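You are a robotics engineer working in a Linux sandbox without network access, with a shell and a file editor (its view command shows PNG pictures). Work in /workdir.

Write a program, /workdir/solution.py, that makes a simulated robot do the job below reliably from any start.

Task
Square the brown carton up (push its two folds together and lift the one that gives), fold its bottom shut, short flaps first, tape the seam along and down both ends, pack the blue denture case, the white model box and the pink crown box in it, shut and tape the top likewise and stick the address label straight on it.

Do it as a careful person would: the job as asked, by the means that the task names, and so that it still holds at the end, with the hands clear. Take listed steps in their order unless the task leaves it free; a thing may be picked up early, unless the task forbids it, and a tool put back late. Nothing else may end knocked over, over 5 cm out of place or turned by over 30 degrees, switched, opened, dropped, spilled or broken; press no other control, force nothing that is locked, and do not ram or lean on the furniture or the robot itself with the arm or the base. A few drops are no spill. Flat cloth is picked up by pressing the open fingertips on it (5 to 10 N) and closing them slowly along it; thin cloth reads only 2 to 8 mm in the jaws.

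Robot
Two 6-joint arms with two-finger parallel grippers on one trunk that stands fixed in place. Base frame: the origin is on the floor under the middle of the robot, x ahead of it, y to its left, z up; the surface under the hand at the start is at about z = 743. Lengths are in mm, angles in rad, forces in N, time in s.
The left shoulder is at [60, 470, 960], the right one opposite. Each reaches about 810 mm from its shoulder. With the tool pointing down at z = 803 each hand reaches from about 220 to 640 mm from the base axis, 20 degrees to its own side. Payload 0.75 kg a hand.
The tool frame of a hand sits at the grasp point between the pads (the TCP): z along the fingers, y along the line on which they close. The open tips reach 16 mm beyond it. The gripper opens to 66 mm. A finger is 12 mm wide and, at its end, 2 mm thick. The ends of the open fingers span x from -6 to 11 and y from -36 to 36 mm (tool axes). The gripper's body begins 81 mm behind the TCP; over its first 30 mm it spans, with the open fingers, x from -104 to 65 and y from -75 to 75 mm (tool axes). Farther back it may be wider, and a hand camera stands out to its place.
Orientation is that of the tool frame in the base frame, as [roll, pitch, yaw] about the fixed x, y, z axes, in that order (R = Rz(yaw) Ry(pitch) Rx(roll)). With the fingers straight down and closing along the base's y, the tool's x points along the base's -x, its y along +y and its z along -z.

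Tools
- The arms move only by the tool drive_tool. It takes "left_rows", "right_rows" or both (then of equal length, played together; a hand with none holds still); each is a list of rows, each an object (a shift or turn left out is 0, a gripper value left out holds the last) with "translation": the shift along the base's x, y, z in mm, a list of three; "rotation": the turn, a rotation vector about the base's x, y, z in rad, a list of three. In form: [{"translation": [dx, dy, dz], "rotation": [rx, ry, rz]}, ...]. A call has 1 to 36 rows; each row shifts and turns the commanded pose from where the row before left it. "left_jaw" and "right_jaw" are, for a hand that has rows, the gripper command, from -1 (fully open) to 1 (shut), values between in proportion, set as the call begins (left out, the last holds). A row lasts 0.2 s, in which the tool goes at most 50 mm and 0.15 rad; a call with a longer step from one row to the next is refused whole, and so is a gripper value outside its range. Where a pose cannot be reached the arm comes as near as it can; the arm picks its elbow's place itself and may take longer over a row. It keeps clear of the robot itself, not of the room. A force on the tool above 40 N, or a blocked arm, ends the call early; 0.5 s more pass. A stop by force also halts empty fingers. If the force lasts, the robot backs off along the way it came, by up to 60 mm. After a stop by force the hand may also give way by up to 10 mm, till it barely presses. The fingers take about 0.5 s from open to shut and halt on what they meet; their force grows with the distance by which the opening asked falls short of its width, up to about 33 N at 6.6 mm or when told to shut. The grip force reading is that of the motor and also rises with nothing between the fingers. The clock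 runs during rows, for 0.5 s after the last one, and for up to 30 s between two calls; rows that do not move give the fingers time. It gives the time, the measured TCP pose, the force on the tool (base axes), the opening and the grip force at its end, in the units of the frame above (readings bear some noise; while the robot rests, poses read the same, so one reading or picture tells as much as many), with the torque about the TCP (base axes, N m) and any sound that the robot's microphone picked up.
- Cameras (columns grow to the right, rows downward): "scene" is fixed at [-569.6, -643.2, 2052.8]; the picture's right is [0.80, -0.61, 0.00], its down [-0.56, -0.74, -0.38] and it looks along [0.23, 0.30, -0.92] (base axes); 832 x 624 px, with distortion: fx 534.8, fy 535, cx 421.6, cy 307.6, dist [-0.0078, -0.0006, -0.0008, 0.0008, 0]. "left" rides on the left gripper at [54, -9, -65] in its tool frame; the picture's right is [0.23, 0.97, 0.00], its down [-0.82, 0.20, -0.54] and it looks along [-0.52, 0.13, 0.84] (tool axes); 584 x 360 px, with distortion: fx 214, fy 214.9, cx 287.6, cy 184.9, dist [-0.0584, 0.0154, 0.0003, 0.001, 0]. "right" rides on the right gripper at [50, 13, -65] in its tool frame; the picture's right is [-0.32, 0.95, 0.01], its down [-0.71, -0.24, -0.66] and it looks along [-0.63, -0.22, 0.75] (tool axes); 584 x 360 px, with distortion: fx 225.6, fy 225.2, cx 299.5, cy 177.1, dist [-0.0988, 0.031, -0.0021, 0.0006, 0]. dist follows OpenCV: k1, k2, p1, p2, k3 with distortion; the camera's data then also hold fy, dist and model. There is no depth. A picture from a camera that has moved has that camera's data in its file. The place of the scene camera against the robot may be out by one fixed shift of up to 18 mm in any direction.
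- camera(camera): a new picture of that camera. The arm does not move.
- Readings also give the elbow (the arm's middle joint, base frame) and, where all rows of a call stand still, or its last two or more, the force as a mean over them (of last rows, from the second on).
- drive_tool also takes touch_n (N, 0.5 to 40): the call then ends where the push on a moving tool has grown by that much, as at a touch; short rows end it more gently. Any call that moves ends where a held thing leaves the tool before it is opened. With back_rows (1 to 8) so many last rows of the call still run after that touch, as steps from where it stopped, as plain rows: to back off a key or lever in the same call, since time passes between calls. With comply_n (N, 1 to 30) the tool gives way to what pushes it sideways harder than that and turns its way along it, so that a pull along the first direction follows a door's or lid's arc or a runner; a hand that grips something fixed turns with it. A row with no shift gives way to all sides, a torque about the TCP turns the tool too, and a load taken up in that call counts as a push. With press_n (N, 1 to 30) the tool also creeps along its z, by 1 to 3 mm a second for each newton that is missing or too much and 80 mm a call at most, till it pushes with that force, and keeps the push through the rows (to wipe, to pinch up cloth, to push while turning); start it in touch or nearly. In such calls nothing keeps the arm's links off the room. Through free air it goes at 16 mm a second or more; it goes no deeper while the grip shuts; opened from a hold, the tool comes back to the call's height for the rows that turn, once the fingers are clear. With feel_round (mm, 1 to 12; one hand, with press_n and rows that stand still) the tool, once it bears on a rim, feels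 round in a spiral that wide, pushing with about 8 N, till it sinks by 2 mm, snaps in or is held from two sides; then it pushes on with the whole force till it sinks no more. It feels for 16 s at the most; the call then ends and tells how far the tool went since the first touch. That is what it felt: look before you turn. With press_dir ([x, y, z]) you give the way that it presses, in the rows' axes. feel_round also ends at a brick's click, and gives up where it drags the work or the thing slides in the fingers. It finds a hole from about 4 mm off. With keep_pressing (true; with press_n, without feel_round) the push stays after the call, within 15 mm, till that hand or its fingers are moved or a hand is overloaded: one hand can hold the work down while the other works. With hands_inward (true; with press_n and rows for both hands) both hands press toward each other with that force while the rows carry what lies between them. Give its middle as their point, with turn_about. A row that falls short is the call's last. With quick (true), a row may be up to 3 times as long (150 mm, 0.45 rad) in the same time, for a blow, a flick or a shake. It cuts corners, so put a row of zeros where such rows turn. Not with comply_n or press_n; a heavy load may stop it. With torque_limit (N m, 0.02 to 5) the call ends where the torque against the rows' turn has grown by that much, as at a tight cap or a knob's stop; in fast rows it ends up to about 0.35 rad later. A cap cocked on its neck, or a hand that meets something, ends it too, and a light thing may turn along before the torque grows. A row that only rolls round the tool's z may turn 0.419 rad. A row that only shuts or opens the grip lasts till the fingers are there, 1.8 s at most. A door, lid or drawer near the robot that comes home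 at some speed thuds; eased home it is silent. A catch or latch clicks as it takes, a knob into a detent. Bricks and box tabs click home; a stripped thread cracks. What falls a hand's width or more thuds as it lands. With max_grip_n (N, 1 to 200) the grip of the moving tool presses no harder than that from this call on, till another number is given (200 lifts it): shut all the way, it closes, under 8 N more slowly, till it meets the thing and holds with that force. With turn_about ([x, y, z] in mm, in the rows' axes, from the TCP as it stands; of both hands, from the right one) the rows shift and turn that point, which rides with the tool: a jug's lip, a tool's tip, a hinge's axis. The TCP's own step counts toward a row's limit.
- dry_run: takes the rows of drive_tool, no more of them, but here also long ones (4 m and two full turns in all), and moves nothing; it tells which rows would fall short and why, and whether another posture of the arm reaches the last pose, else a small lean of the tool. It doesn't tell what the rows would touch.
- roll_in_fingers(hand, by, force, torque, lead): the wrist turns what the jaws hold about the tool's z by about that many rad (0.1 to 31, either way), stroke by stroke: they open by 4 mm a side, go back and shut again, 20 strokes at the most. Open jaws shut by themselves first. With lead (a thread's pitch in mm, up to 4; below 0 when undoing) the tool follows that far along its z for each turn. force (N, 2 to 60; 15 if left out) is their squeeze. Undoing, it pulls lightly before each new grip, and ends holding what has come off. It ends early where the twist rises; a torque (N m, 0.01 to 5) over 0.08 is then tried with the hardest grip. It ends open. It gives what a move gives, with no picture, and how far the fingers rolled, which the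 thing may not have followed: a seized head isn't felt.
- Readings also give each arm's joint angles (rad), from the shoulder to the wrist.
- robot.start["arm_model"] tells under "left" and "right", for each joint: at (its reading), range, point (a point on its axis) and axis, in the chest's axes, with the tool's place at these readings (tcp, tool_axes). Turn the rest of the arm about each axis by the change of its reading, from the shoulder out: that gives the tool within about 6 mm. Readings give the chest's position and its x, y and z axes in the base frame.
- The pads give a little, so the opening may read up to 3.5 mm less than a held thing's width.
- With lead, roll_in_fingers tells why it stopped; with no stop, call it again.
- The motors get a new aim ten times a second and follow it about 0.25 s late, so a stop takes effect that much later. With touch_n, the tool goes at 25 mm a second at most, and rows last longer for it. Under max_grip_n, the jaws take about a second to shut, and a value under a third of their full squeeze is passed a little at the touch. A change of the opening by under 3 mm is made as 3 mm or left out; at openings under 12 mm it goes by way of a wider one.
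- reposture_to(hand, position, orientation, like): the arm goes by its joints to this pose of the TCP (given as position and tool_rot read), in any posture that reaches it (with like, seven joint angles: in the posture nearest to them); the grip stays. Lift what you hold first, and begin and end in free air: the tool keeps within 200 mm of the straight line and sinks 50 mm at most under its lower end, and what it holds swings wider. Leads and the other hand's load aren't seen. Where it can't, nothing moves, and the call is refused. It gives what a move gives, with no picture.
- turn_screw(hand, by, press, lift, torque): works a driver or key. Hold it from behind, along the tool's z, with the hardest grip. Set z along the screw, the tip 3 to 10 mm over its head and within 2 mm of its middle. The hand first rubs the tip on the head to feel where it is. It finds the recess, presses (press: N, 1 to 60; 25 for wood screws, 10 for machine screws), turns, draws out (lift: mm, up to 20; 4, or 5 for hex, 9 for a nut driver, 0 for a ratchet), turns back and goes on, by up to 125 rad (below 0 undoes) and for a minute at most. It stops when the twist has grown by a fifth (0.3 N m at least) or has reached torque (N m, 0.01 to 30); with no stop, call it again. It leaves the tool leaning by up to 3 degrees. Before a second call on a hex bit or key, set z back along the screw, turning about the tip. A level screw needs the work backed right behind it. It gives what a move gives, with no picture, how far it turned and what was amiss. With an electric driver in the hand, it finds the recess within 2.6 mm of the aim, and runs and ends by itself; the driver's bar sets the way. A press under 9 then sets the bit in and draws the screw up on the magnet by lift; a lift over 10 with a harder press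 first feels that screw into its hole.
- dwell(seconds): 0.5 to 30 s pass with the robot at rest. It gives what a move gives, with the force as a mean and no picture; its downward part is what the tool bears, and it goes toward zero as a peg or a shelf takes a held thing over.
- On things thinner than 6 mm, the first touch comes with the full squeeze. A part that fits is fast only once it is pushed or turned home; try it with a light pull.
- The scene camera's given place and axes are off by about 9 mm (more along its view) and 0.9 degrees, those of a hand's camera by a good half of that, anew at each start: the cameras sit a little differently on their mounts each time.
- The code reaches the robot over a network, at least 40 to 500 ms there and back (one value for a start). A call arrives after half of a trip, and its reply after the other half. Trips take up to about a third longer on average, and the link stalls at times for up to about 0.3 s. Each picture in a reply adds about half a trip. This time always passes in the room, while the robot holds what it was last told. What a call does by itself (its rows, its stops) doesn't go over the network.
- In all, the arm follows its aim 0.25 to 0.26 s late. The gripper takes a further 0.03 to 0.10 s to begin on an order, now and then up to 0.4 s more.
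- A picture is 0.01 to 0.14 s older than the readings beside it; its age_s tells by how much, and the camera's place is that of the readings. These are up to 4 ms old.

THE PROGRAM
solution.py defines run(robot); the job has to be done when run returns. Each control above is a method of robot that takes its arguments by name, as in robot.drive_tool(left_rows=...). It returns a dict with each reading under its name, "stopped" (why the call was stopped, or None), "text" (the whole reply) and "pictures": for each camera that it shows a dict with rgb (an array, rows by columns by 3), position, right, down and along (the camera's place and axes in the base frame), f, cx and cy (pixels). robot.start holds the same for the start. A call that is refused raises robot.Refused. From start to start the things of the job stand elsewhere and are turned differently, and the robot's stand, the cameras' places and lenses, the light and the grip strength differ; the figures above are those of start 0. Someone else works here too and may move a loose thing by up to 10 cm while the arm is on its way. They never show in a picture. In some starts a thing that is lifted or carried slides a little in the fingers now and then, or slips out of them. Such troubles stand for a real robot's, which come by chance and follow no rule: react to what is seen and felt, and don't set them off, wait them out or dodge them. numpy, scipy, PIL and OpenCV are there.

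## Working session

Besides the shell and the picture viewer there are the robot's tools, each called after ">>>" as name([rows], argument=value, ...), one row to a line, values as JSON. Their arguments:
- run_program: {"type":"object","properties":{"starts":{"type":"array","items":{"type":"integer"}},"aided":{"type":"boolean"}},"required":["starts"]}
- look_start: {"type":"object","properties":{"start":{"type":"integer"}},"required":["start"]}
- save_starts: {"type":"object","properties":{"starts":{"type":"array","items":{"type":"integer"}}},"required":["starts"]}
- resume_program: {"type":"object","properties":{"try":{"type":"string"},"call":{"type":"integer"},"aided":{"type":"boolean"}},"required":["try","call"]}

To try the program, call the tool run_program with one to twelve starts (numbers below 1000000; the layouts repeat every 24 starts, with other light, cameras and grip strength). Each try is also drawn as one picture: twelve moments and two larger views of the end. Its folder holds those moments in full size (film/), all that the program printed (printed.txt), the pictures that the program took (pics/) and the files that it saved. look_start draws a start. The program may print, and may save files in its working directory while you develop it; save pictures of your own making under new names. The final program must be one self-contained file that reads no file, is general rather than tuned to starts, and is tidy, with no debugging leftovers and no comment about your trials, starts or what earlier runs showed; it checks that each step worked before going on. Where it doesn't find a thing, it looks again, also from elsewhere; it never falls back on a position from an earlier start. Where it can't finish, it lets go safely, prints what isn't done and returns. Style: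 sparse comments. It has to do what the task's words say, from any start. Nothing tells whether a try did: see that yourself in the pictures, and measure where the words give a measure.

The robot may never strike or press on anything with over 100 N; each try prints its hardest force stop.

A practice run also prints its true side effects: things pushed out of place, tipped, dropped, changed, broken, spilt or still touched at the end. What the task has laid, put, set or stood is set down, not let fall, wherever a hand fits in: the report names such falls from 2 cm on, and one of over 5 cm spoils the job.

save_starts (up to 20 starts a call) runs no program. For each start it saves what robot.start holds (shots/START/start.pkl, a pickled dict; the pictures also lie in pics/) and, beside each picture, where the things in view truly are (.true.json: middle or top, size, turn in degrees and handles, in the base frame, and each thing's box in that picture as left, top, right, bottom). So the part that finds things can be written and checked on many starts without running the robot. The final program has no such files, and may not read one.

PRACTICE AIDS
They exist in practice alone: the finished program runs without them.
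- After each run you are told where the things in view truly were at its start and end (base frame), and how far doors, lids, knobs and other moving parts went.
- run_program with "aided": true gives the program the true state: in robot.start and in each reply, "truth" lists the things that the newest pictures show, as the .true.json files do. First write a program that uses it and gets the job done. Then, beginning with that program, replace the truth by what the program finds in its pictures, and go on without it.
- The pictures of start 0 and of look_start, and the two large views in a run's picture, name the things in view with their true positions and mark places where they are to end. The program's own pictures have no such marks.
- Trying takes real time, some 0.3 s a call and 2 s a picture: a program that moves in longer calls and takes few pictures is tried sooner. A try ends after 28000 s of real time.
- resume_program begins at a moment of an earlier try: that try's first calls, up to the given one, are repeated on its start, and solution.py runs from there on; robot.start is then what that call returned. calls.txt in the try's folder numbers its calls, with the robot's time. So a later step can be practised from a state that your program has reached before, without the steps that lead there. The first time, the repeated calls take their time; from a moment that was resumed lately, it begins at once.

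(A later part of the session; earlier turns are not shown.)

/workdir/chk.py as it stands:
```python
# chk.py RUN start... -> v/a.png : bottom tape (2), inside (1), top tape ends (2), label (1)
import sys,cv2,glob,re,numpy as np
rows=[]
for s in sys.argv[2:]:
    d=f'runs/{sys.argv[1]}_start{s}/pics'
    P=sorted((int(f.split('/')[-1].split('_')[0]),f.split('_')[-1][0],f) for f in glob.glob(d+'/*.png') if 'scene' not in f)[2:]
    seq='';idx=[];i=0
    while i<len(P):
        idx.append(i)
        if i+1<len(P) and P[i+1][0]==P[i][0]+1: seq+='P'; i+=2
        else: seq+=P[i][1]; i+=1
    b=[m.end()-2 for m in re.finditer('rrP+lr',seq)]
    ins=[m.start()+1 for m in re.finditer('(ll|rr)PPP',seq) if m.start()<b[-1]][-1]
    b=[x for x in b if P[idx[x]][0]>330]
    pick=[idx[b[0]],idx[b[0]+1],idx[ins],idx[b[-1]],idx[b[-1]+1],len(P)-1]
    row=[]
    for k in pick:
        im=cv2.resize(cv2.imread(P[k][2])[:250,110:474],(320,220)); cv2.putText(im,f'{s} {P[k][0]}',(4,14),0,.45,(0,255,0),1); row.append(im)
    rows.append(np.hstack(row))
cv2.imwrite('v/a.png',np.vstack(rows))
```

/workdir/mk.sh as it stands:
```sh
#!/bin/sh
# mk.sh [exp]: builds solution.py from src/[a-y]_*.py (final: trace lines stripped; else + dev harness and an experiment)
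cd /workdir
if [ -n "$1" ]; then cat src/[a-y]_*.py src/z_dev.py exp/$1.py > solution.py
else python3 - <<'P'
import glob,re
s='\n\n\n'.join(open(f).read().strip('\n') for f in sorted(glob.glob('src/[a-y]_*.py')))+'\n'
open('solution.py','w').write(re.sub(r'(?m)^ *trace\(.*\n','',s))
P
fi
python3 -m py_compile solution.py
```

```bash
cd /workdir && export OMP_NUM_THREADS=1 && for s in 297 301 305 298; do python3 osv.py 114 $s; done && ./mk.sh && cp solution.py final_115.py && cp -r src src_dev_115 && diff final_114.py final_115.py
```

```text
297 [ 465. -138.  750.  -24.] [[552.0, 44.0], [385.0, 165.0], [561.0, 182.0], [531.0, -352.0]] [ 0.8  0.8 -1.2 -1.1 -0.2  1.3]
301 [ 386. -174.  742.  -96.] [[324.0, 152.0], [586.0, -13.0], [394.0, 95.0], [433.0, -458.0]] [-0.8 -0.4  0.4  0.2  2.3  1. ]
305 [ 454. -204.  738.  -96.] [[463.0, 139.0], [330.0, 105.0], [465.0, 39.0], [522.0, -451.0]] [-0.5 -0.3 -0.2  0.3 -0.2  2.8]
298 [480. -60. 728. -59.] [[484.0, 312.0], [357.0, 181.0], [495.0, 218.0], [634.0, -251.0]] [-2.  -0.2  0.9  4.2 -0.   0.8]
1087c1087
<             for yaws in np.split(np.arange(0, 360, 4), 3 if self.tumbled else 1):
---
>             for yaws in np.split(np.arange(0, 360, 4), 3 if pitch else 6):
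1833a1834
>         gun.tumbled = True
1838c1839
<         right.least_width, gun.tumbled = 15, True
---
>         right.least_width = 15
```

>>> run_program(starts=[306,307,308,309,310,311,312,313,314,315,316,317])

```text
start 306: the program ran to its end; ended at 1868 s after 1022 calls; force stops 0; side effects: none; picture: runs/115_start306/film.png
truly, at the start (base frame, mm): brown carton middle [334.0, -60.0, 745.0], turned -90.0 degrees; blue denture case middle [317.0, 208.0, 763.0], turned 6.0 degrees; brown carton inside top [294.0, -60.0, 817.0], turned -90.0 degrees; white model box middle [407.0, 152.0, 767.0], turned -106.0 degrees; pink crown box middle [550.0, 5.0, 756.0], turned -110.0 degrees; address label middle [624.0, 181.0, 818.0], turned -94.0 degrees; brown carton left bottom flap middle [257.0, -30.0, 751.0], turned to 0.0 degrees (shut 90.0, open 0.0); brown carton front bottom flap middle [253.0, -60.0, 745.0], turned to 0.0 degrees (shut 90.0, open 0.0); brown carton left wall middle [334.0, -30.0, 751.0], turned to 2.0 degrees (shut 90.0, open 0.0); brown carton back bottom flap middle [253.0, -200.0, 754.0], turned to 0.0 degrees (shut 90.0, open 0.0); brown carton back wall middle [334.0, -200.0, 754.0], turned to 178.0 degrees (shut 90.0, open 0.0); brown carton left top flap middle [411.0, -29.0, 751.0], turned to 0.0 degrees (shut 90.0, open 0.0); brown carton front top flap middle [415.0, -60.0, 745.0], turned to 0.0 degrees (shut 90.0, open 0.0); brown carton back top flap middle [415.0, -200.0, 754.0], turned to 0.0 degrees (shut 90.0, open 0.0); new pink lower denture middle [457.0, 400.0, 753.0], turned -98.0 degrees; label feeder middle [650.0, 179.0, 781.0], turned -94.0 degrees
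truly, at the end (base frame, mm): brown carton middle [444.0, -112.0, 791.0], turned -88.0 degrees; address label middle [392.0, -116.0, 838.0], turned -178.0 degrees; blue upper cast middle [477.0, 540.0, 842.0], turned -92.0 degrees; white felt cone middle [264.0, -522.0, 767.0], turned 93.0 degrees; brass thumb nut middle [533.0, 484.0, 866.0], turned -92.0 degrees; blue felt cone middle [273.0, -453.0, 759.0], turned 139.0 degrees; articulator top plate middle [500.0, 538.0, 861.0], turned -92.0 degrees; pink upper denture middle [471.0, 540.0, 815.0], turned -92.0 degrees; yellow mop wheel middle [323.0, -529.0, 749.0], turned 98.0 degrees; grey felt cone middle [291.0, -584.0, 763.0], turned 84.0 degrees; cracked brown lower denture middle [471.0, 540.0, 795.0], turned -92.0 degrees; brass thumb nut middle [537.0, 590.0, 866.0], turned -92.0 degrees; black brush wheel middle [391.0, -474.0, 749.0], turned 124.0 degrees; new pink lower denture middle [457.0, 400.0, 753.0], turned -98.0 degrees; articulator frame middle [489.0, 539.0, 807.0], turned -92.0 degrees; red tape gun middle [481.0, -374.0, 772.0], turned 8.0 degrees
truly, parts that move: brown carton left bottom flap turns from 90 (shut) to 0 (open) degrees: 0 at the start, 0 to 102.7 on the way, 89.7 at the end; brown carton front bottom flap turns from 90 (shut) to 0 (open) degrees: 0 at the start, 0 to 90.3 on the way, 90 at the end; brown carton left wall turns from 90 (shut) to 0 (open) degrees: 2 at the start, 2 to 135 on the way, 89 at the end; brown carton back bottom flap turns from 90 (shut) to 0 (open) degrees: 0 at the start, -0.5 to 90.3 on the way, 90 at the end; brown carton back wall turns from 90 (shut) to 0 (open) degrees: 178 at the start, 45 to 178 on the way, 91 at the end; brown carton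 left top flap turns from 90 (shut) to 0 (open) degrees: 0 at the start, 0 to 101.4 on the way, 90 at the end; brown carton front top flap turns from 90 (shut) to 0 (open) degrees: 0 at the start, -1 to 90.4 on the way, 90.3 at the end; brown carton back top flap turns from 90 (shut) to 0 (open) degrees: 0 at the start, -0.9 to 90.3 on the way, 90.3 at the end
Setback: the pink crown box is not where it was.

start 307: the program ran to its end; ended at 2187 s after 1065 calls; force stops 0; side effects: none; picture: runs/115_start307/film.png
truly, at the start (base frame, mm): brown carton middle [418.0, -67.0, 744.0], turned -51.0 degrees; blue denture case middle [302.0, 126.0, 762.0], turned 101.0 degrees; brown carton inside top [387.0, -92.0, 816.0], turned -51.0 degrees; white model box middle [392.0, 160.0, 766.0], turned -10.0 degrees; pink crown box middle [489.0, 236.0, 755.0], turned 5.0 degrees; address label middle [649.0, 194.0, 818.0], turned -55.0 degrees; brown carton left bottom flap middle [339.0, -92.0, 750.0], turned to 0.0 degrees (shut 90.0, open 0.0); brown carton front bottom flap middle [355.0, -118.0, 744.0], turned to 0.0 degrees (shut 90.0, open 0.0); brown carton left wall middle [399.0, -43.0, 750.0], turned to 2.0 degrees (shut 90.0, open 0.0); new pink lower denture middle [396.0, 347.0, 752.0], turned -132.0 degrees; brown carton back bottom flap middle [443.0, -227.0, 753.0], turned to 0.0 degrees (shut 90.0, open 0.0); brown carton back wall middle [506.0, -176.0, 753.0], turned to 178.0 degrees (shut 90.0, open 0.0); brown carton left top flap middle [459.0, 5.0, 750.0], turned to 0.0 degrees (shut 90.0, open 0.0); brown carton front top flap middle [481.0, -16.0, 744.0], turned to 0.0 degrees (shut 90.0, open 0.0); brass thumb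 nut middle [455.0, 489.0, 861.0], turned -72.0 degrees; brown carton back top flap middle [569.0, -124.0, 753.0], turned to 0.0 degrees (shut 90.0, open 0.0)
truly, at the end (base frame, mm): brown carton middle [473.0, -125.0, 790.0], turned -87.0 degrees; address label middle [421.0, -130.0, 837.0], turned -178.0 degrees; blue upper cast middle [386.0, 521.0, 838.0], turned -73.0 degrees; articulator top plate middle [407.0, 527.0, 857.0], turned -72.0 degrees; brass thumb nut middle [455.0, 489.0, 861.0], turned -72.0 degrees; pink upper denture middle [381.0, 519.0, 812.0], turned -72.0 degrees; cracked brown lower denture middle [381.0, 519.0, 793.0], turned -72.0 degrees; articulator frame middle [398.0, 524.0, 804.0], turned -72.0 degrees; blue felt cone middle [429.0, -498.0, 758.0], turned 63.0 degrees; white felt cone middle [435.0, -592.0, 766.0], turned 90.0 degrees; new pink lower denture middle [396.0, 347.0, 752.0], turned -132.0 degrees; black brush wheel middle [496.0, -482.0, 748.0], turned 98.0 degrees; grey felt cone middle [477.0, -617.0, 762.0], turned 103.0 degrees; brown carton right top flap middle [404.0, -195.0, 832.0], turned to 90.0 degrees (shut 90.0, open 0.0); brown carton right wall middle [406.0, -231.0, 790.0], turned to 89.4 degrees (shut 90.0, open 0.0); red scrap tray middle [389.0, 695.0, 753.0], turned -78.0 degrees
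truly, parts that move: brown carton left bottom flap turns from 90 (shut) to 0 (open) degrees: 0 at the start, 0 to 112 on the way, 89.7 at the end; brown carton front bottom flap turns from 90 (shut) to 0 (open) degrees: 0 at the start, 0 to 90.3 on the way, 90 at the end; brown carton left wall turns from 90 (shut) to 0 (open) degrees: 2 at the start, 2 to 135 on the way, 89.4 at the end; brown carton back bottom flap turns from 90 (shut) to 0 (open) degrees: 0 at the start, 0 to 90.4 on the way, 90 at the end; brown carton back wall turns from 90 (shut) to 0 (open) degrees: 178 at the start, 45 to 178 on the way, 90.6 at the end; brown carton left top flap turns from 90 (shut) to 0 (open) degrees: 0 at the start, 0 to 103.1 on the way, 90 at the end; brown carton front top flap turns from 90 (shut) to 0 (open) degrees: 0 at the start, -1.1 to 90.3 on the way, 90.3 at the end; brown carton back top flap turns from 90 (shut) to 0 (open) degrees: 0 at the start, -1 to 90.3 on the way, 90.3 at the end

start 308: the program ran to its end; ended at 2012 s after 1014 calls; force stops 0; side effects: none; picture: runs/115_start308/film.png
truly, at the start (base frame, mm): blue denture case middle [400.0, 194.0, 763.0], turned -76.0 degrees; brown carton inside top [385.0, -123.0, 817.0], turned -76.0 degrees; white model box middle [302.0, 18.0, 768.0], turned -12.0 degrees; pink crown box middle [417.0, 38.0, 757.0], turned 2.0 degrees; address label middle [548.0, 149.0, 818.0], turned -76.0 degrees; brown carton back bottom flap middle [378.0, -269.0, 754.0], turned to 0.0 degrees (shut 90.0, open 0.0); brown carton back wall middle [457.0, -250.0, 754.0], turned to 178.0 degrees (shut 90.0, open 0.0); brown carton right bottom flap middle [389.0, -297.0, 747.0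], turned to -0.0 degrees (shut 90.0, open 0.0); brown carton front bottom flap middle [344.0, -133.0, 745.0], turned to 0.0 degrees (shut 90.0, open 0.0); brown carton left bottom flap middle [341.0, -103.0, 751.0], turned to 0.0 degrees (shut 90.0, open 0.0); brown carton right wall middle [464.0, -279.0, 747.0], turned to 2.0 degrees (shut 90.0, open 0.0); brown carton left wall middle [416.0, -85.0, 751.0], turned to 2.0 degrees (shut 90.0, open 0.0); brown carton back top flap middle [536.0, -230.0, 754.0], turned to 0.0 degrees (shut 90.0, open 0.0); brown carton front top flap middle [502.0, -94.0, 745.0], turned to 0.0 degrees (shut 90.0, open 0.0); brown carton left top flap middle [491.0, -66.0, 751.0], turned to 0.0 degrees (shut 90.0, open 0.0); new pink lower denture middle [356.0, 308.0, 753.0], turned -86.0 degrees
truly, at the end (base frame, mm): brown carton middle [453.0, -122.0, 791.0], turned -88.0 degrees; address label middle [405.0, -125.0, 838.0], turned -177.0 degrees; brass thumb nut middle [380.0, 517.0, 856.0], turned -67.0 degrees; articulator top plate middle [370.0, 459.0, 852.0], turned -67.0 degrees; blue upper cast middle [350.0, 452.0, 834.0], turned -67.0 degrees; brass thumb nut middle [418.0, 427.0, 856.0], turned -67.0 degrees; pink upper denture middle [345.0, 449.0, 809.0], turned -67.0 degrees; cracked brown lower denture middle [345.0, 449.0, 791.0], turned -67.0 degrees; articulator frame middle [361.0, 456.0, 802.0], turned -67.0 degrees; blue felt cone middle [423.0, -538.0, 759.0], turned 50.0 degrees; white felt cone middle [421.0, -617.0, 767.0], turned 92.0 degrees; red scrap tray middle [334.0, 649.0, 754.0], turned -115.0 degrees; new pink lower denture middle [356.0, 308.0, 753.0], turned -86.0 degrees; brown carton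 right top flap middle [384.0, -192.0, 832.0], turned to 90.0 degrees (shut 90.0, open 0.0); black brush wheel middle [500.0, -553.0, 749.0], turned 95.0 degrees; brown carton right wall middle [386.0, -227.0, 791.0], turned to 89.3 degrees (shut 90.0, open 0.0)
truly, parts that move: brown carton back bottom flap turns from 90 (shut) to 0 (open) degrees: 0 at the start, 0 to 90.3 on the way, 90 at the end; brown carton back wall turns from 90 (shut) to 0 (open) degrees: 178 at the start, 45 to 178 on the way, 90.7 at the end; brown carton right bottom flap turns from 90 (shut) to 0 (open) degrees: -0 at the start, -0 to 111.1 on the way, 89.7 at the end; brown carton front bottom flap turns from 90 (shut) to 0 (open) degrees: 0 at the start, 0 to 90.3 on the way, 90 at the end; brown carton left bottom flap turns from 90 (shut) to 0 (open) degrees: 0 at the start, 0 to 103.6 on the way, 89.7 at the end; brown carton right wall turns from 90 (shut) to 0 (open) degrees: 2 at the start, 2 to 135 on the way, 89.3 at the end; brown carton left wall turns from 90 (shut) to 0 (open) degrees: 2 at the start, 2 to 135 on the way, 89.3 at the end; brown carton back top flap turns from 90 (shut) to 0 (open) degrees: 0 at the start, -1.2 to 90.3 on the way, 90.3 at the end
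Setback: the blue denture case is not where it was.

start 309: the program ran to its end; ended at 1665 s after 892 calls; force stops 0; side effects: none; picture: runs/115_start309/film.png
truly, at the start (base frame, mm): brown carton middle [381.0, 22.0, 742.0], turned -83.0 degrees; blue denture case middle [352.0, 198.0, 758.0], turned -76.0 degrees; brown carton inside top [341.0, 17.0, 813.0], turned -83.0 degrees; white model box middle [481.0, 266.0, 762.0], turned -61.0 degrees; pink crown box middle [438.0, 197.0, 752.0], turned -176.0 degrees; address label middle [633.0, 148.0, 815.0], turned -113.0 degrees; brown carton back bottom flap middle [317.0, -126.0, 751.0], turned to 0.0 degrees (shut 90.0, open 0.0); brown carton back wall middle [397.0, -117.0, 751.0], turned to 178.0 degrees (shut 90.0, open 0.0); brown carton front bottom flap middle [300.0, 12.0, 742.0], turned to 0.0 degrees (shut 90.0, open 0.0); brown carton left bottom flap middle [300.0, 43.0, 748.0], turned to 0.0 degrees (shut 90.0, open 0.0); brown carton left wall middle [377.0, 52.0, 748.0], turned to 2.0 degrees (shut 90.0, open 0.0); brown carton right bottom flap middle [324.0, -156.0, 744.0], turned to -0.0 degrees (shut 90.0, open 0.0); brown carton right wall middle [401.0, -147.0, 744.0], turned to 2.0 degrees (shut 90.0, open 0.0); new pink lower denture middle [522.0, 413.0, 750.0], turned -145.0 degrees; brown carton back top flap middle [478.0, -107.0, 751.0], turned to 0.0 degrees (shut 90.0, open 0.0); brown carton front top flap middle [461.0, 32.0, 742.0], turned to 0.0 degrees (shut 90.0, open 0.0)
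truly, at the end (base frame, mm): brown carton middle [467.0, -66.0, 787.0], turned -80.0 degrees; address label middle [417.0, -76.0, 835.0], turned -167.0 degrees; white felt cone middle [350.0, -504.0, 765.0], turned 89.0 degrees; brass thumb nut middle [532.0, 488.0, 854.0], turned -147.0 degrees; blue felt cone middle [369.0, -422.0, 757.0], turned 116.0 degrees; grey felt cone middle [319.0, -582.0, 761.0], turned 103.0 degrees; yellow mop wheel middle [425.0, -552.0, 746.0], turned 101.0 degrees; black brush wheel middle [444.0, -460.0, 746.0], turned 136.0 degrees; articulator top plate middle [556.0, 542.0, 850.0], turned -147.0 degrees; blue upper cast middle [544.0, 560.0, 832.0], turned -147.0 degrees; pink upper denture middle [541.0, 564.0, 807.0], turned -147.0 degrees; cracked brown lower denture middle [541.0, 564.0, 788.0], turned -147.0 degrees; brass thumb nut middle [614.0, 541.0, 854.0], turned -147.0 degrees; new pink lower denture middle [522.0, 413.0, 750.0], turned -145.0 degrees; red tape gun middle [464.0, -300.0, 769.0], turned -2.0 degrees; orange towel middle [470.0, -684.0, 761.0], its own corners [[428.0, -629.0, 790.0], [378.0, -707.0, 759.0], [580.0, -788.0, 772.0], [622.0, -634.0, 788.0]], 38% lying open
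truly, parts that move: brown carton back bottom flap turns from 90 (shut) to 0 (open) degrees: 0 at the start, 0 to 90.3 on the way, 90 at the end; brown carton back wall turns from 90 (shut) to 0 (open) degrees: 178 at the start, 45 to 178 on the way, 90.7 at the end; brown carton front bottom flap turns from 90 (shut) to 0 (open) degrees: 0 at the start, -0.3 to 90.3 on the way, 90 at the end; brown carton left bottom flap turns from 90 (shut) to 0 (open) degrees: 0 at the start, 0 to 119.5 on the way, 89.7 at the end; brown carton left wall turns from 90 (shut) to 0 (open) degrees: 2 at the start, 2 to 135 on the way, 89.3 at the end; brown carton right bottom flap turns from 90 (shut) to 0 (open) degrees: -0 at the start, -0 to 92.6 on the way, 89.7 at the end; brown carton right wall turns from 90 (shut) to 0 (open) degrees: 2 at the start, 2 to 135 on the way, 89.3 at the end; brown carton back top flap turns from 90 (shut) to 0 (open) degrees: 0 at the start, -1.1 to 90.3 on the way, 90.3 at the end

start 310: the program ran to its end; ended at 2063 s after 1133 calls; force stops 0; side effects: none; picture: runs/115_start310/film.png
truly, at the start (base frame, mm): brown carton middle [425.0, 26.0, 732.0], turned -72.0 degrees; blue denture case middle [333.0, 254.0, 749.0], turned -98.0 degrees; brown carton inside top [387.0, 14.0, 804.0], turned -72.0 degrees; white model box middle [421.0, 238.0, 752.0], turned 172.0 degrees; pink crown box middle [562.0, 271.0, 742.0], turned 80.0 degrees; address label middle [691.0, 229.0, 805.0], turned -100.0 degrees; brass thumb nut middle [565.0, 537.0, 856.0], turned -107.0 degrees; new pink lower denture middle [504.0, 436.0, 741.0], turned -91.0 degrees; articulator top plate middle [546.0, 599.0, 851.0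], turned -107.0 degrees; blue upper cast middle [524.0, 606.0, 832.0], turned -107.0 degrees; pink upper denture middle [518.0, 607.0, 804.0], turned -107.0 degrees; cracked brown lower denture middle [518.0, 607.0, 783.0], turned -107.0 degrees; brass thumb nut middle [596.0, 640.0, 856.0], turned -107.0 degrees; articulator frame middle [535.0, 602.0, 795.0], turned -107.0 degrees; brown carton left bottom flap middle [342.0, 31.0, 738.0], turned to 0.0 degrees (shut 90.0, open 0.0); brown carton front bottom flap middle [347.0, 1.0, 732.0], turned to 0.0 degrees (shut 90.0, open 0.0)
truly, at the end (base frame, mm): brown carton middle [447.0, -78.0, 777.0], turned -85.0 degrees; address label middle [398.0, -85.0, 825.0], turned -176.0 degrees; white felt cone middle [310.0, -473.0, 754.0], turned 83.0 degrees; grey felt cone middle [297.0, -525.0, 750.0], turned 135.0 degrees; blue felt cone middle [341.0, -405.0, 746.0], turned 101.0 degrees; yellow mop wheel middle [423.0, -495.0, 736.0], turned 62.0 degrees; black brush wheel middle [415.0, -424.0, 736.0], turned 88.0 degrees; orange towel middle [435.0, -654.0, 752.0], its own corners [[363.0, -613.0, 754.0], [308.0, -687.0, 775.0], [537.0, -741.0, 771.0], [579.0, -569.0, 776.0]], 37% lying open; new pink lower denture middle [504.0, 436.0, 741.0], turned -91.0 degrees; brass thumb nut middle [596.0, 640.0, 856.0], turned -107.0 degrees; steel tray middle [439.0, -652.0, 741.0], turned -92.0 degrees; red tape gun middle [436.0, -294.0, 759.0], turned 15.0 degrees; articulator frame middle [535.0, 602.0, 795.0], turned -107.0 degrees; brown carton right top flap middle [380.0, -152.0, 819.0], turned to 90.0 degrees (shut 90.0, open 0.0); brown carton right wall middle [383.0, -188.0, 778.0], turned to 88.3 degrees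 (shut 90.0, open 0.0)
truly, parts that move: brown carton left bottom flap turns from 90 (shut) to 0 (open) degrees: 0 at the start, 0 to 121.8 on the way, 89.7 at the end; brown carton front bottom flap turns from 90 (shut) to 0 (open) degrees: 0 at the start, -1.1 to 90.4 on the way, 90 at the end; brown carton left top flap turns from 90 (shut) to 0 (open) degrees: 0 at the start, 0 to 106.4 on the way, 90 at the end; brown carton left wall turns from 90 (shut) to 0 (open) degrees: 2 at the start, 2 to 135 on the way, 88.3 at the end; brown carton back bottom flap turns from 90 (shut) to 0 (open) degrees: 0 at the start, -0.4 to 90.3 on the way, 90 at the end; brown carton right bottom flap turns from 90 (shut) to 0 (open) degrees: -0 at the start, -0 to 94.2 on the way, 89.7 at the end; brown carton back wall turns from 90 (shut) to 0 (open) degrees: 178 at the start, 45 to 178 on the way, 91.7 at the end; brown carton front top flap turns from 90 (shut) to 0 (open) degrees: 0 at the start, -0.6 to 90.3 on the way, 90.3 at the end
Setback: the white model box is not where it was.

start 311: the program ran to its end; ended at 1782 s after 975 calls; force stops 0; side effects: none; picture: runs/115_start311/film.png
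truly, at the start (base frame, mm): brown carton middle [443.0, -69.0, 736.0], turned -93.0 degrees; blue denture case middle [424.0, 166.0, 755.0], turned 91.0 degrees; brown carton inside top [403.0, -67.0, 808.0], turned -93.0 degrees; white model box middle [335.0, 161.0, 757.0], turned -89.0 degrees; pink crown box middle [551.0, 151.0, 747.0], turned -74.0 degrees; address label middle [633.0, 153.0, 810.0], turned -87.0 degrees; brown carton left bottom flap middle [367.0, -35.0, 743.0], turned to 0.0 degrees (shut 90.0, open 0.0); brown carton front bottom flap middle [362.0, -64.0, 736.0], turned to 0.0 degrees (shut 90.0, open 0.0); brown carton back bottom flap middle [353.0, -204.0, 745.0], turned to 0.0 degrees (shut 90.0, open 0.0); brown carton right bottom flap middle [356.0, -234.0, 739.0], turned to -0.0 degrees (shut 90.0, open 0.0); brown carton left wall middle [445.0, -39.0, 743.0], turned to 2.0 degrees (shut 90.0, open 0.0); brown carton back wall middle [435.0, -209.0, 745.0], turned to 178.0 degrees (shut 90.0, open 0.0); brown carton right wall middle [433.0, -239.0, 739.0], turned to 2.0 degrees (shut 90.0, open 0.0); new pink lower denture middle [464.0, 367.0, 744.0], turned -130.0 degrees; brown carton left top flap middle [522.0, -44.0, 743.0], turned to 0.0 degrees (shut 90.0, open 0.0); brown carton front top flap middle [524.0, -74.0, 736.0], turned to 0.0 degrees (shut 90.0, open 0.0)
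truly, at the end (base frame, mm): brown carton middle [489.0, -123.0, 782.0], turned -87.0 degrees; address label middle [439.0, -127.0, 830.0], turned -178.0 degrees; blue upper cast middle [479.0, 507.0, 827.0], turned -86.0 degrees; articulator top plate middle [500.0, 509.0, 845.0], turned -86.0 degrees; pink upper denture middle [473.0, 507.0, 801.0], turned -86.0 degrees; brass thumb nut middle [536.0, 462.0, 849.0], turned -86.0 degrees; brass thumb nut middle [529.0, 560.0, 849.0], turned -86.0 degrees; cracked brown lower denture middle [473.0, 507.0, 783.0], turned -86.0 degrees; blue felt cone middle [405.0, -466.0, 750.0], turned 149.0 degrees; white felt cone middle [434.0, -534.0, 758.0], turned 151.0 degrees; articulator frame middle [490.0, 508.0, 794.0], turned -86.0 degrees; new pink lower denture middle [464.0, 367.0, 744.0], turned -130.0 degrees; black brush wheel middle [494.0, -514.0, 740.0], turned 110.0 degrees; grey felt cone middle [481.0, -614.0, 754.0], turned 77.0 degrees; brown carton right top flap middle [420.0, -193.0, 824.0], turned to 89.9 degrees (shut 90.0, open 0.0); brown carton right wall middle [422.0, -229.0, 782.0], turned to 89.1 degrees (shut 90.0, open 0.0)
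truly, parts that move: brown carton left bottom flap turns from 90 (shut) to 0 (open) degrees: 0 at the start, 0 to 109.7 on the way, 89.7 at the end; brown carton front bottom flap turns from 90 (shut) to 0 (open) degrees: 0 at the start, 0 to 90.2 on the way, 90 at the end; brown carton back bottom flap turns from 90 (shut) to 0 (open) degrees: 0 at the start, 0 to 90.3 on the way, 90 at the end; brown carton right bottom flap turns from 90 (shut) to 0 (open) degrees: -0 at the start, -0 to 104.7 on the way, 89.7 at the end; brown carton left wall turns from 90 (shut) to 0 (open) degrees: 2 at the start, 2 to 135 on the way, 89.1 at the end; brown carton back wall turns from 90 (shut) to 0 (open) degrees: 178 at the start, 45 to 178 on the way, 90.9 at the end; brown carton right wall turns from 90 (shut) to 0 (open) degrees: 2 at the start, 2 to 135 on the way, 89.1 at the end; brown carton left top flap turns from 90 (shut) to 0 (open) degrees: 0 at the start, 0 to 103 on the way, 89.9 at the end

start 312: the program ran to its end; ended at 2411 s after 1114 calls; force stops 0; side effects: none; picture: runs/115_start312/film.png
truly, at the start (base frame, mm): brown carton middle [358.0, -178.0, 745.0], turned -73.0 degrees; blue denture case middle [456.0, 15.0, 762.0], turned -166.0 degrees; brown carton inside top [320.0, -190.0, 817.0], turned -73.0 degrees; white model box middle [444.0, 138.0, 767.0], turned 128.0 degrees; pink crown box middle [596.0, -65.0, 756.0], turned -136.0 degrees; address label middle [598.0, 67.0, 819.0], turned -82.0 degrees; brown carton back bottom flap middle [322.0, -336.0, 754.0], turned to 0.0 degrees (shut 90.0, open 0.0); brown carton back wall middle [400.0, -312.0, 754.0], turned to 178.0 degrees (shut 90.0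, open 0.0); brown carton back top flap middle [477.0, -288.0, 754.0], turned to 0.0 degrees (shut 90.0, open 0.0); brown carton front bottom flap middle [281.0, -202.0, 745.0], turned to 0.0 degrees (shut 90.0, open 0.0); brown carton left bottom flap middle [275.0, -172.0, 751.0], turned to 0.0 degrees (shut 90.0, open 0.0); brown carton left wall middle [349.0, -149.0, 751.0], turned to 2.0 degrees (shut 90.0, open 0.0); brown carton front top flap middle [436.0, -154.0, 745.0], turned to 0.0 degrees (shut 90.0, open 0.0); brown carton left top flap middle [423.0, -126.0, 751.0], turned to 0.0 degrees (shut 90.0, open 0.0); red tape gun middle [528.0, -452.0, 772.0], turned 18.0 degrees; new pink lower denture middle [413.0, 259.0, 753.0], turned -132.0 degrees
truly, at the end (base frame, mm): brown carton middle [455.0, -119.0, 791.0], turned -87.0 degrees; address label middle [406.0, -123.0, 838.0], turned -177.0 degrees; blue upper cast middle [443.0, 430.0, 836.0], turned -91.0 degrees; brass thumb nut middle [498.0, 478.0, 859.0], turned -91.0 degrees; articulator top plate middle [464.0, 429.0, 854.0], turned -91.0 degrees; pink upper denture middle [438.0, 429.0, 811.0], turned -91.0 degrees; brass thumb nut middle [497.0, 379.0, 859.0], turned -91.0 degrees; cracked brown lower denture middle [438.0, 429.0, 792.0], turned -91.0 degrees; blue felt cone middle [315.0, -619.0, 760.0], turned 55.0 degrees; black brush wheel middle [373.0, -594.0, 749.0], turned 143.0 degrees; articulator frame middle [454.0, 429.0, 803.0], turned -91.0 degrees; white felt cone middle [373.0, -662.0, 767.0], turned 87.0 degrees; grey felt cone middle [335.0, -707.0, 763.0], turned 102.0 degrees; red tape gun middle [525.0, -457.0, 772.0], turned 19.0 degrees; brown carton right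 top flap middle [387.0, -190.0, 833.0], turned to 89.9 degrees (shut 90.0, open 0.0); brown carton right wall middle [389.0, -225.0, 791.0], turned to 89.6 degrees (shut 90.0, open 0.0)
truly, parts that move: brown carton back bottom flap turns from 90 (shut) to 0 (open) degrees: 0 at the start, -0.4 to 90.3 on the way, 90 at the end; brown carton back wall turns from 90 (shut) to 0 (open) degrees: 178 at the start, 45 to 178 on the way, 90.4 at the end; brown carton back top flap turns from 90 (shut) to 0 (open) degrees: 0 at the start, -1.1 to 90.3 on the way, 90.2 at the end; brown carton front bottom flap turns from 90 (shut) to 0 (open) degrees: 0 at the start, 0 to 90.3 on the way, 90 at the end; brown carton left bottom flap turns from 90 (shut) to 0 (open) degrees: 0 at the start, 0 to 103 on the way, 89.7 at the end; brown carton left wall turns from 90 (shut) to 0 (open) degrees: 2 at the start, 2 to 135 on the way, 89.6 at the end; brown carton front top flap turns from 90 (shut) to 0 (open) degrees: 0 at the start, -2.1 to 90.4 on the way, 90.3 at the end; brown carton left top flap turns from 90 (shut) to 0 (open) degrees: 0 at the start, 0 to 101.1 on the way, 89.9 at the end

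start 313: the program ran to its end; ended at 2163 s after 1052 calls; force stops 0; side effects: none; picture: runs/115_start313/film.png
truly, at the start (base frame, mm): brown carton middle [405.0, -149.0, 746.0], turned -49.0 degrees; blue denture case middle [324.0, 67.0, 764.0], turned -82.0 degrees; brown carton inside top [375.0, -175.0, 818.0], turned -49.0 degrees; white model box middle [480.0, 21.0, 767.0], turned 13.0 degrees; pink crown box middle [402.0, 121.0, 756.0], turned 167.0 degrees; address label middle [619.0, 74.0, 819.0], turned -82.0 degrees; brown carton back bottom flap middle [435.0, -308.0, 755.0], turned to 0.0 degrees (shut 90.0, open 0.0); brown carton front bottom flap middle [344.0, -202.0, 746.0], turned to 0.0 degrees (shut 90.0, open 0.0); brown carton back wall middle [497.0, -255.0, 755.0], turned to 178.0 degrees (shut 90.0, open 0.0); brown carton left bottom flap middle [327.0, -177.0, 752.0], turned to 0.0 degrees (shut 90.0, open 0.0); brown carton left wall middle [386.0, -126.0, 752.0], turned to 2.0 degrees (shut 90.0, open 0.0); brown carton back top flap middle [558.0, -201.0, 755.0], turned to 0.0 degrees (shut 90.0, open 0.0); brown carton front top flap middle [467.0, -96.0, 746.0], turned to 0.0 degrees (shut 90.0, open 0.0); brown carton left top flap middle [444.0, -75.0, 752.0], turned to 0.0 degrees (shut 90.0, open 0.0); red tape gun middle [513.0, -463.0, 773.0], turned 9.0 degrees; brass thumb nut middle [518.0, 452.0, 867.0], turned -122.0 degrees
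truly, at the end (base frame, mm): brown carton middle [447.0, -119.0, 792.0], turned -87.0 degrees; address label middle [396.0, -124.0, 839.0], turned -177.0 degrees; blue upper cast middle [442.0, 438.0, 843.0], turned -122.0 degrees; articulator top plate middle [461.0, 425.0, 863.0], turned -122.0 degrees; brass thumb nut middle [463.0, 362.0, 867.0], turned -122.0 degrees; pink upper denture middle [436.0, 440.0, 816.0], turned -122.0 degrees; brass thumb nut middle [518.0, 452.0, 867.0], turned -122.0 degrees; cracked brown lower denture middle [436.0, 440.0, 796.0], turned -122.0 degrees; articulator frame middle [452.0, 431.0, 808.0], turned -122.0 degrees; blue felt cone middle [348.0, -636.0, 761.0], turned 93.0 degrees; black brush wheel middle [407.0, -592.0, 750.0], turned 76.0 degrees; white felt cone middle [295.0, -663.0, 768.0], turned 92.0 degrees; red tape gun middle [507.0, -465.0, 773.0], turned 9.0 degrees; brown carton right top flap middle [379.0, -190.0, 833.0], turned to 90.0 degrees (shut 90.0, open 0.0); grey felt cone middle [330.0, -701.0, 765.0], turned 91.0 degrees; brown carton right wall middle [381.0, -226.0, 792.0], turned to 89.2 degrees (shut 90.0, open 0.0)
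truly, parts that move: brown carton back bottom flap turns from 90 (shut) to 0 (open) degrees: 0 at the start, -0.1 to 90.3 on the way, 90 at the end; brown carton front bottom flap turns from 90 (shut) to 0 (open) degrees: 0 at the start, 0 to 90.3 on the way, 90 at the end; brown carton back wall turns from 90 (shut) to 0 (open) degrees: 178 at the start, 45 to 178 on the way, 90.8 at the end; brown carton left bottom flap turns from 90 (shut) to 0 (open) degrees: 0 at the start, 0 to 103.4 on the way, 89.7 at the end; brown carton left wall turns from 90 (shut) to 0 (open) degrees: 2 at the start, 2 to 135 on the way, 89.2 at the end; brown carton back top flap turns from 90 (shut) to 0 (open) degrees: 0 at the start, -0.9 to 90.3 on the way, 90.3 at the end; brown carton front top flap turns from 90 (shut) to 0 (open) degrees: 0 at the start, -0.7 to 90.4 on the way, 90.3 at the end; brown carton left top flap turns from 90 (shut) to 0 (open) degrees: 0 at the start, 0 to 102.3 on the way, 90 at the end
Setback: a thing has slipped out of the right hand.
Setback: the white model box is not where it was.

start 314: the program ran to its end; ended at 1999 s after 1019 calls; force stops 0; side effects: none; picture: runs/115_start314/film.png
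truly, at the start (base frame, mm): brown carton middle [392.0, 21.0, 734.0], turned -68.0 degrees; blue denture case middle [333.0, 180.0, 753.0], turned -153.0 degrees; brown carton inside top [355.0, 6.0, 806.0], turned -68.0 degrees; white model box middle [402.0, 317.0, 754.0], turned 158.0 degrees; pink crown box middle [442.0, 241.0, 744.0], turned 8.0 degrees; address label middle [517.0, 247.0, 807.0], turned -84.0 degrees; brown carton front bottom flap middle [317.0, -10.0, 734.0], turned to 0.0 degrees (shut 90.0, open 0.0); brown carton left bottom flap middle [309.0, 19.0, 740.0], turned to 0.0 degrees (shut 90.0, open 0.0); brown carton left wall middle [381.0, 49.0, 740.0], turned to 2.0 degrees (shut 90.0, open 0.0); brown carton back bottom flap middle [370.0, -139.0, 743.0], turned to 0.0 degrees (shut 90.0, open 0.0); brown carton back wall middle [445.0, -108.0, 743.0], turned to 178.0 degrees (shut 90.0, open 0.0); label feeder middle [543.0, 250.0, 770.0], turned -84.0 degrees; brown carton right bottom flap middle [385.0, -166.0, 736.0], turned to -0.0 degrees (shut 90.0, open 0.0); brown carton left top flap middle [452.0, 78.0, 740.0], turned to 0.0 degrees (shut 90.0, open 0.0); brown carton front top flap middle [467.0, 52.0, 734.0], turned to 0.0 degrees (shut 90.0, open 0.0); brass thumb nut middle [447.0, 531.0, 849.0], turned -109.0 degrees
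truly, at the end (base frame, mm): brown carton middle [469.0, -120.0, 780.0], turned -88.0 degrees; address label middle [421.0, -123.0, 827.0], turned -178.0 degrees; brass thumb nut middle [447.0, 531.0, 849.0], turned -109.0 degrees; articulator top plate middle [431.0, 589.0, 844.0], turned -109.0 degrees; blue upper cast middle [411.0, 596.0, 826.0], turned -109.0 degrees; pink upper denture middle [405.0, 597.0, 800.0], turned -109.0 degrees; brass thumb nut middle [479.0, 625.0, 849.0], turned -109.0 degrees; cracked brown lower denture middle [405.0, 597.0, 782.0], turned -109.0 degrees; white felt cone middle [390.0, -539.0, 756.0], turned 62.0 degrees; blue felt cone middle [401.0, -398.0, 748.0], turned 97.0 degrees; grey felt cone middle [402.0, -598.0, 752.0], turned 86.0 degrees; black brush wheel middle [430.0, -470.0, 738.0], turned 118.0 degrees; articulator frame middle [422.0, 592.0, 793.0], turned -109.0 degrees; brown carton right top flap middle [400.0, -190.0, 821.0], turned to 90.0 degrees (shut 90.0, open 0.0); brown carton right wall middle [402.0, -226.0, 780.0], turned to 89.4 degrees (shut 90.0, open 0.0); yellow mop wheel middle [526.0, -530.0, 738.0], turned 129.0 degrees
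truly, parts that move: brown carton front bottom flap turns from 90 (shut) to 0 (open) degrees: 0 at the start, 0 to 90.3 on the way, 90 at the end; brown carton left bottom flap turns from 90 (shut) to 0 (open) degrees: 0 at the start, 0 to 108.8 on the way, 89.7 at the end; brown carton left wall turns from 90 (shut) to 0 (open) degrees: 2 at the start, 2 to 135 on the way, 89.4 at the end; brown carton back bottom flap turns from 90 (shut) to 0 (open) degrees: 0 at the start, -0.4 to 90.3 on the way, 90 at the end; brown carton back wall turns from 90 (shut) to 0 (open) degrees: 178 at the start, 45 to 178 on the way, 90.6 at the end; brown carton right bottom flap turns from 90 (shut) to 0 (open) degrees: -0 at the start, -0 to 103.7 on the way, 89.7 at the end; brown carton left top flap turns from 90 (shut) to 0 (open) degrees: 0 at the start, 0 to 102.6 on the way, 90 at the end; brown carton front top flap turns from 90 (shut) to 0 (open) degrees: 0 at the start, -1.2 to 90.4 on the way, 90.3 at the end

start 315: the program ran to its end; ended at 2113 s after 1052 calls; force stops 0; side effects: none; picture: runs/115_start315/film.png
truly, at the start (base frame, mm): brown carton middle [384.0, -32.0, 743.0], turned -72.0 degrees; blue denture case middle [373.0, 136.0, 761.0], turned 132.0 degrees; brown carton inside top [347.0, -44.0, 815.0], turned -72.0 degrees; white model box middle [559.0, 181.0, 765.0], turned -59.0 degrees; pink crown box middle [458.0, 172.0, 754.0], turned 147.0 degrees; address label middle [696.0, 163.0, 816.0], turned -87.0 degrees; brown carton left bottom flap middle [301.0, -28.0, 749.0], turned to 0.0 degrees (shut 90.0, open 0.0); brown carton front bottom flap middle [307.0, -58.0, 743.0], turned to 0.0 degrees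 (shut 90.0, open 0.0); brown carton left wall middle [375.0, -3.0, 749.0], turned to 2.0 degrees (shut 90.0, open 0.0); brown carton back bottom flap middle [351.0, -190.0, 752.0], turned to 0.0 degrees (shut 90.0, open 0.0); brown carton left top flap middle [448.0, 21.0, 749.0], turned to 0.0 degrees (shut 90.0, open 0.0); brown carton back wall middle [428.0, -165.0, 752.0], turned to 178.0 degrees (shut 90.0, open 0.0); brown carton right bottom flap middle [364.0, -218.0, 745.0], turned to -0.0 degrees (shut 90.0, open 0.0); new pink lower denture middle [524.0, 392.0, 751.0], turned -110.0 degrees; brown carton front top flap middle [461.0, -6.0, 743.0], turned to 0.0 degrees (shut 90.0, open 0.0); brown carton right wall middle [438.0, -193.0, 745.0], turned to 2.0 degrees (shut 90.0, open 0.0)
truly, at the end (base frame, mm): brown carton middle [470.0, -127.0, 788.0], turned -92.0 degrees; address label middle [421.0, -126.0, 836.0], turned 178.0 degrees; white felt cone middle [271.0, -507.0, 764.0], turned 79.0 degrees; blue felt cone middle [282.0, -459.0, 757.0], turned 75.0 degrees; black brush wheel middle [335.0, -494.0, 747.0], turned 99.0 degrees; grey felt cone middle [259.0, -577.0, 761.0], turned 109.0 degrees; yellow mop wheel middle [373.0, -563.0, 747.0], turned 106.0 degrees; red tape gun middle [447.0, -367.0, 770.0], turned 14.0 degrees; blue upper cast middle [570.0, 527.0, 833.0], turned -91.0 degrees; pink upper denture middle [564.0, 527.0, 808.0], turned -90.0 degrees; brown carton right top flap middle [395.0, -191.0, 830.0], turned to 90.0 degrees (shut 90.0, open 0.0); brown carton right wall middle [394.0, -227.0, 789.0], turned to 89.3 degrees (shut 90.0, open 0.0); articulator top plate middle [591.0, 526.0, 851.0], turned -90.0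 degrees; cracked brown lower denture middle [564.0, 527.0, 790.0], turned -90.0 degrees; brass thumb nut middle [623.0, 477.0, 855.0], turned -90.0 degrees; orange towel middle [396.0, -703.0, 762.0], its own corners [[364.0, -622.0, 783.0], [294.0, -723.0, 766.0], [507.0, -807.0, 769.0], [521.0, -649.0, 748.0]], 36% lying open
truly, parts that move: brown carton left bottom flap turns from 90 (shut) to 0 (open) degrees: 0 at the start, 0 to 103.4 on the way, 89.7 at the end; brown carton front bottom flap turns from 90 (shut) to 0 (open) degrees: 0 at the start, 0 to 90.3 on the way, 90 at the end; brown carton left wall turns from 90 (shut) to 0 (open) degrees: 2 at the start, 2 to 135 on the way, 89.3 at the end; brown carton back bottom flap turns from 90 (shut) to 0 (open) degrees: 0 at the start, 0 to 90.4 on the way, 90 at the end; brown carton left top flap turns from 90 (shut) to 0 (open) degrees: 0 at the start, 0 to 101.9 on the way, 90 at the end; brown carton back wall turns from 90 (shut) to 0 (open) degrees: 178 at the start, 45 to 178 on the way, 90.7 at the end; brown carton right bottom flap turns from 90 (shut) to 0 (open) degrees: -0 at the start, -0 to 104.8 on the way, 89.7 at the end; brown carton front top flap turns from 90 (shut) to 0 (open) degrees: 0 at the start, -0.9 to 90.3 on the way, 90.3 at the end
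Setback: a thing has slipped out of the left hand.
Setback: a finger has landed on the white model box.

start 316: the program ran to its end; ended at 2290 s after 1142 calls; force stops 0; side effects: none; picture: runs/115_start316/film.png
truly, at the start (base frame, mm): brown carton middle [492.0, -49.0, 743.0], turned -86.0 degrees; blue denture case middle [521.0, 254.0, 760.0], turned -46.0 degrees; brown carton inside top [452.0, -52.0, 815.0], turned -86.0 degrees; white model box middle [466.0, 149.0, 764.0], turned 103.0 degrees; pink crown box middle [558.0, 80.0, 754.0], turned -131.0 degrees; address label middle [661.0, 187.0, 817.0], turned -86.0 degrees; brown carton left bottom flap middle [412.0, -25.0, 750.0], turned to 0.0 degrees (shut 90.0, open 0.0); brown carton front bottom flap middle [410.0, -55.0, 743.0], turned to 0.0 degrees (shut 90.0, open 0.0); brown carton back bottom flap middle [420.0, -194.0, 752.0], turned to 0.0 degrees (shut 90.0, open 0.0); brown carton right bottom flap middle [426.0, -224.0, 746.0], turned to -0.0 degrees (shut 90.0, open 0.0); brown carton left wall middle [490.0, -19.0, 750.0], turned to 2.0 degrees (shut 90.0, open 0.0); new pink lower denture middle [516.0, 360.0, 752.0], turned -41.0 degrees; brown carton back wall middle [501.0, -189.0, 752.0], turned to 178.0 degrees (shut 90.0, open 0.0); blue upper cast middle [526.0, 508.0, 841.0], turned -40.0 degrees; brown carton right wall middle [503.0, -219.0, 746.0], turned to 2.0 degrees (shut 90.0, open 0.0); pink upper denture middle [523.0, 503.0, 814.0], turned -40.0 degrees
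truly, at the end (base frame, mm): brown carton middle [471.0, -36.0, 789.0], turned -75.0 degrees; address label middle [421.0, -50.0, 837.0], turned -165.0 degrees; brass thumb nut middle [524.0, 586.0, 865.0], turned -40.0 degrees; blue upper cast middle [526.0, 508.0, 841.0], turned -40.0 degrees; white felt cone middle [398.0, -549.0, 765.0], turned 38.0 degrees; blue felt cone middle [417.0, -496.0, 758.0], turned 94.0 degrees; articulator top plate middle [541.0, 525.0, 861.0], turned -40.0 degrees; pink upper denture middle [523.0, 503.0, 814.0], turned -40.0 degrees; cracked brown lower denture middle [523.0, 503.0, 794.0], turned -40.0 degrees; grey felt cone middle [417.0, -614.0, 762.0], turned 104.0 degrees; brass thumb nut middle [605.0, 518.0, 865.0], turned -40.0 degrees; articulator frame middle [534.0, 517.0, 806.0], turned -40.0 degrees; yellow mop wheel middle [475.0, -603.0, 747.0], turned 66.0 degrees; black brush wheel middle [522.0, -540.0, 747.0], turned 49.0 degrees; new pink lower denture middle [516.0, 360.0, 752.0], turned -41.0 degrees; red tape gun middle [542.0, -384.0, 771.0], turned 20.0 degrees
truly, parts that move: brown carton left bottom flap turns from 90 (shut) to 0 (open) degrees: 0 at the start, 0 to 100.6 on the way, 89.7 at the end; brown carton front bottom flap turns from 90 (shut) to 0 (open) degrees: 0 at the start, 0 to 90.3 on the way, 90 at the end; brown carton back bottom flap turns from 90 (shut) to 0 (open) degrees: 0 at the start, 0 to 90.3 on the way, 90 at the end; brown carton right bottom flap turns from 90 (shut) to 0 (open) degrees: -0 at the start, -0 to 104.1 on the way, 89.7 at the end; brown carton left wall turns from 90 (shut) to 0 (open) degrees: 2 at the start, 2 to 135 on the way, 89.1 at the end;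 brown carton back wall turns from 90 (shut) to 0 (open) degrees: 178 at the start, 45 to 178 on the way, 90.9 at the end; brown carton right wall turns from 90 (shut) to 0 (open) degrees: 2 at the start, 2 to 135 on the way, 89.1 at the end; brown carton left top flap turns from 90 (shut) to 0 (open) degrees: 0 at the start, 0 to 105.9 on the way, 89.8 at the end
Setback: a finger has landed on the pink crown box.
Setback: a thing has slipped out of the right hand.

start 317: the program ran to its end; ended at 2163 s after 1070 calls; force stops 0; side effects: none; picture: runs/115_start317/film.png
truly, at the start (base frame, mm): brown carton middle [443.0, -34.0, 748.0], turned -87.0 degrees; blue denture case middle [515.0, 136.0, 766.0], turned -106.0 degrees; brown carton inside top [403.0, -36.0, 819.0], turned -87.0 degrees; white model box middle [395.0, 172.0, 771.0], turned -88.0 degrees; pink crown box middle [593.0, 104.0, 759.0], turned -155.0 degrees; address label middle [688.0, 146.0, 821.0], turned -74.0 degrees; brown carton back bottom flap middle [368.0, -178.0, 757.0], turned to 0.0 degrees (shut 90.0, open 0.0); brown carton right bottom flap middle [374.0, -208.0, 750.0], turned to -0.0 degrees (shut 90.0, open 0.0); brown carton front bottom flap middle [362.0, -38.0, 748.0], turned to 0.0 degrees (shut 90.0, open 0.0); brown carton back wall middle [450.0, -174.0, 757.0], turned to 178.0 degrees (shut 90.0, open 0.0); brown carton left bottom flap middle [364.0, -8.0, 754.0], turned to 0.0 degrees (shut 90.0, open 0.0); brown carton right wall middle [451.0, -204.0, 750.0], turned to 2.0 degrees (shut 90.0, open 0.0); brown carton left wall middle [441.0, -4.0, 754.0], turned to 2.0 degrees (shut 90.0, open 0.0); brown carton back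 top flap middle [531.0, -170.0, 757.0], turned to 0.0 degrees (shut 90.0, open 0.0); brown carton right top flap middle [529.0, -200.0, 750.0], turned to -0.0 degrees (shut 90.0, open 0.0); brown carton front top flap middle [524.0, -30.0, 748.0], turned to 0.0 degrees (shut 90.0, open 0.0)
truly, at the end (base frame, mm): brown carton middle [510.0, -108.0, 793.0], turned -83.0 degrees; address label middle [459.0, -118.0, 841.0], turned -174.0 degrees; white felt cone middle [403.0, -551.0, 770.0], turned 63.0 degrees; blue felt cone middle [457.0, -442.0, 762.0], turned 84.0 degrees; grey felt cone middle [470.0, -561.0, 766.0], turned 51.0 degrees; blue upper cast middle [590.0, 540.0, 838.0], turned -104.0 degrees; black brush wheel middle [523.0, -480.0, 752.0], turned 114.0 degrees; pink upper denture middle [585.0, 541.0, 812.0], turned -104.0 degrees; brass thumb nut middle [630.0, 479.0, 860.0], turned -104.0 degrees; yellow mop wheel middle [525.0, -552.0, 752.0], turned 99.0 degrees; articulator top plate middle [610.0, 534.0, 856.0], turned -104.0 degrees; cracked brown lower denture middle [585.0, 541.0, 794.0], turned -104.0 degrees; brown carton right top flap middle [446.0, -183.0, 835.0], turned to 90.0 degrees (shut 90.0, open 0.0); brown carton right wall middle [450.0, -218.0, 793.0], turned to 89.4 degrees (shut 90.0, open 0.0); new pink lower denture middle [555.0, 370.0, 756.0], turned -56.0 degrees; brass thumb nut middle [654.0, 574.0, 860.0], turned -104.0 degrees
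truly, parts that move: brown carton back bottom flap turns from 90 (shut) to 0 (open) degrees: 0 at the start, 0 to 90.3 on the way, 90 at the end; brown carton right bottom flap turns from 90 (shut) to 0 (open) degrees: -0 at the start, -0 to 105.5 on the way, 89.7 at the end; brown carton front bottom flap turns from 90 (shut) to 0 (open) degrees: 0 at the start, 0 to 90.3 on the way, 90 at the end; brown carton back wall turns from 90 (shut) to 0 (open) degrees: 178 at the start, 45 to 178 on the way, 90.6 at the end; brown carton left bottom flap turns from 90 (shut) to 0 (open) degrees: 0 at the start, 0 to 102.5 on the way, 89.7 at the end; brown carton right wall turns from 90 (shut) to 0 (open) degrees: 2 at the start, 2 to 135 on the way, 89.4 at the end; brown carton left wall turns from 90 (shut) to 0 (open) degrees: 2 at the start, 2 to 135 on the way, 89.4 at the end; brown carton back top flap turns from 90 (shut) to 0 (open) degrees: 0 at the start, -1.6 to 90.3 on the way, 90.3 at the end
```

```bash
cd /workdir && python3 chk.py 115 306 307 308 309 && cp v/a.png v/c1.png && python3 chk.py 115 310 311 312 313 && cp v/a.png v/c2.png && python3 chk.py 115 314 315 316 317 && cp v/a.png v/c3.png; cmp solution.py final_115.py && echo same
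```

```text
same
```

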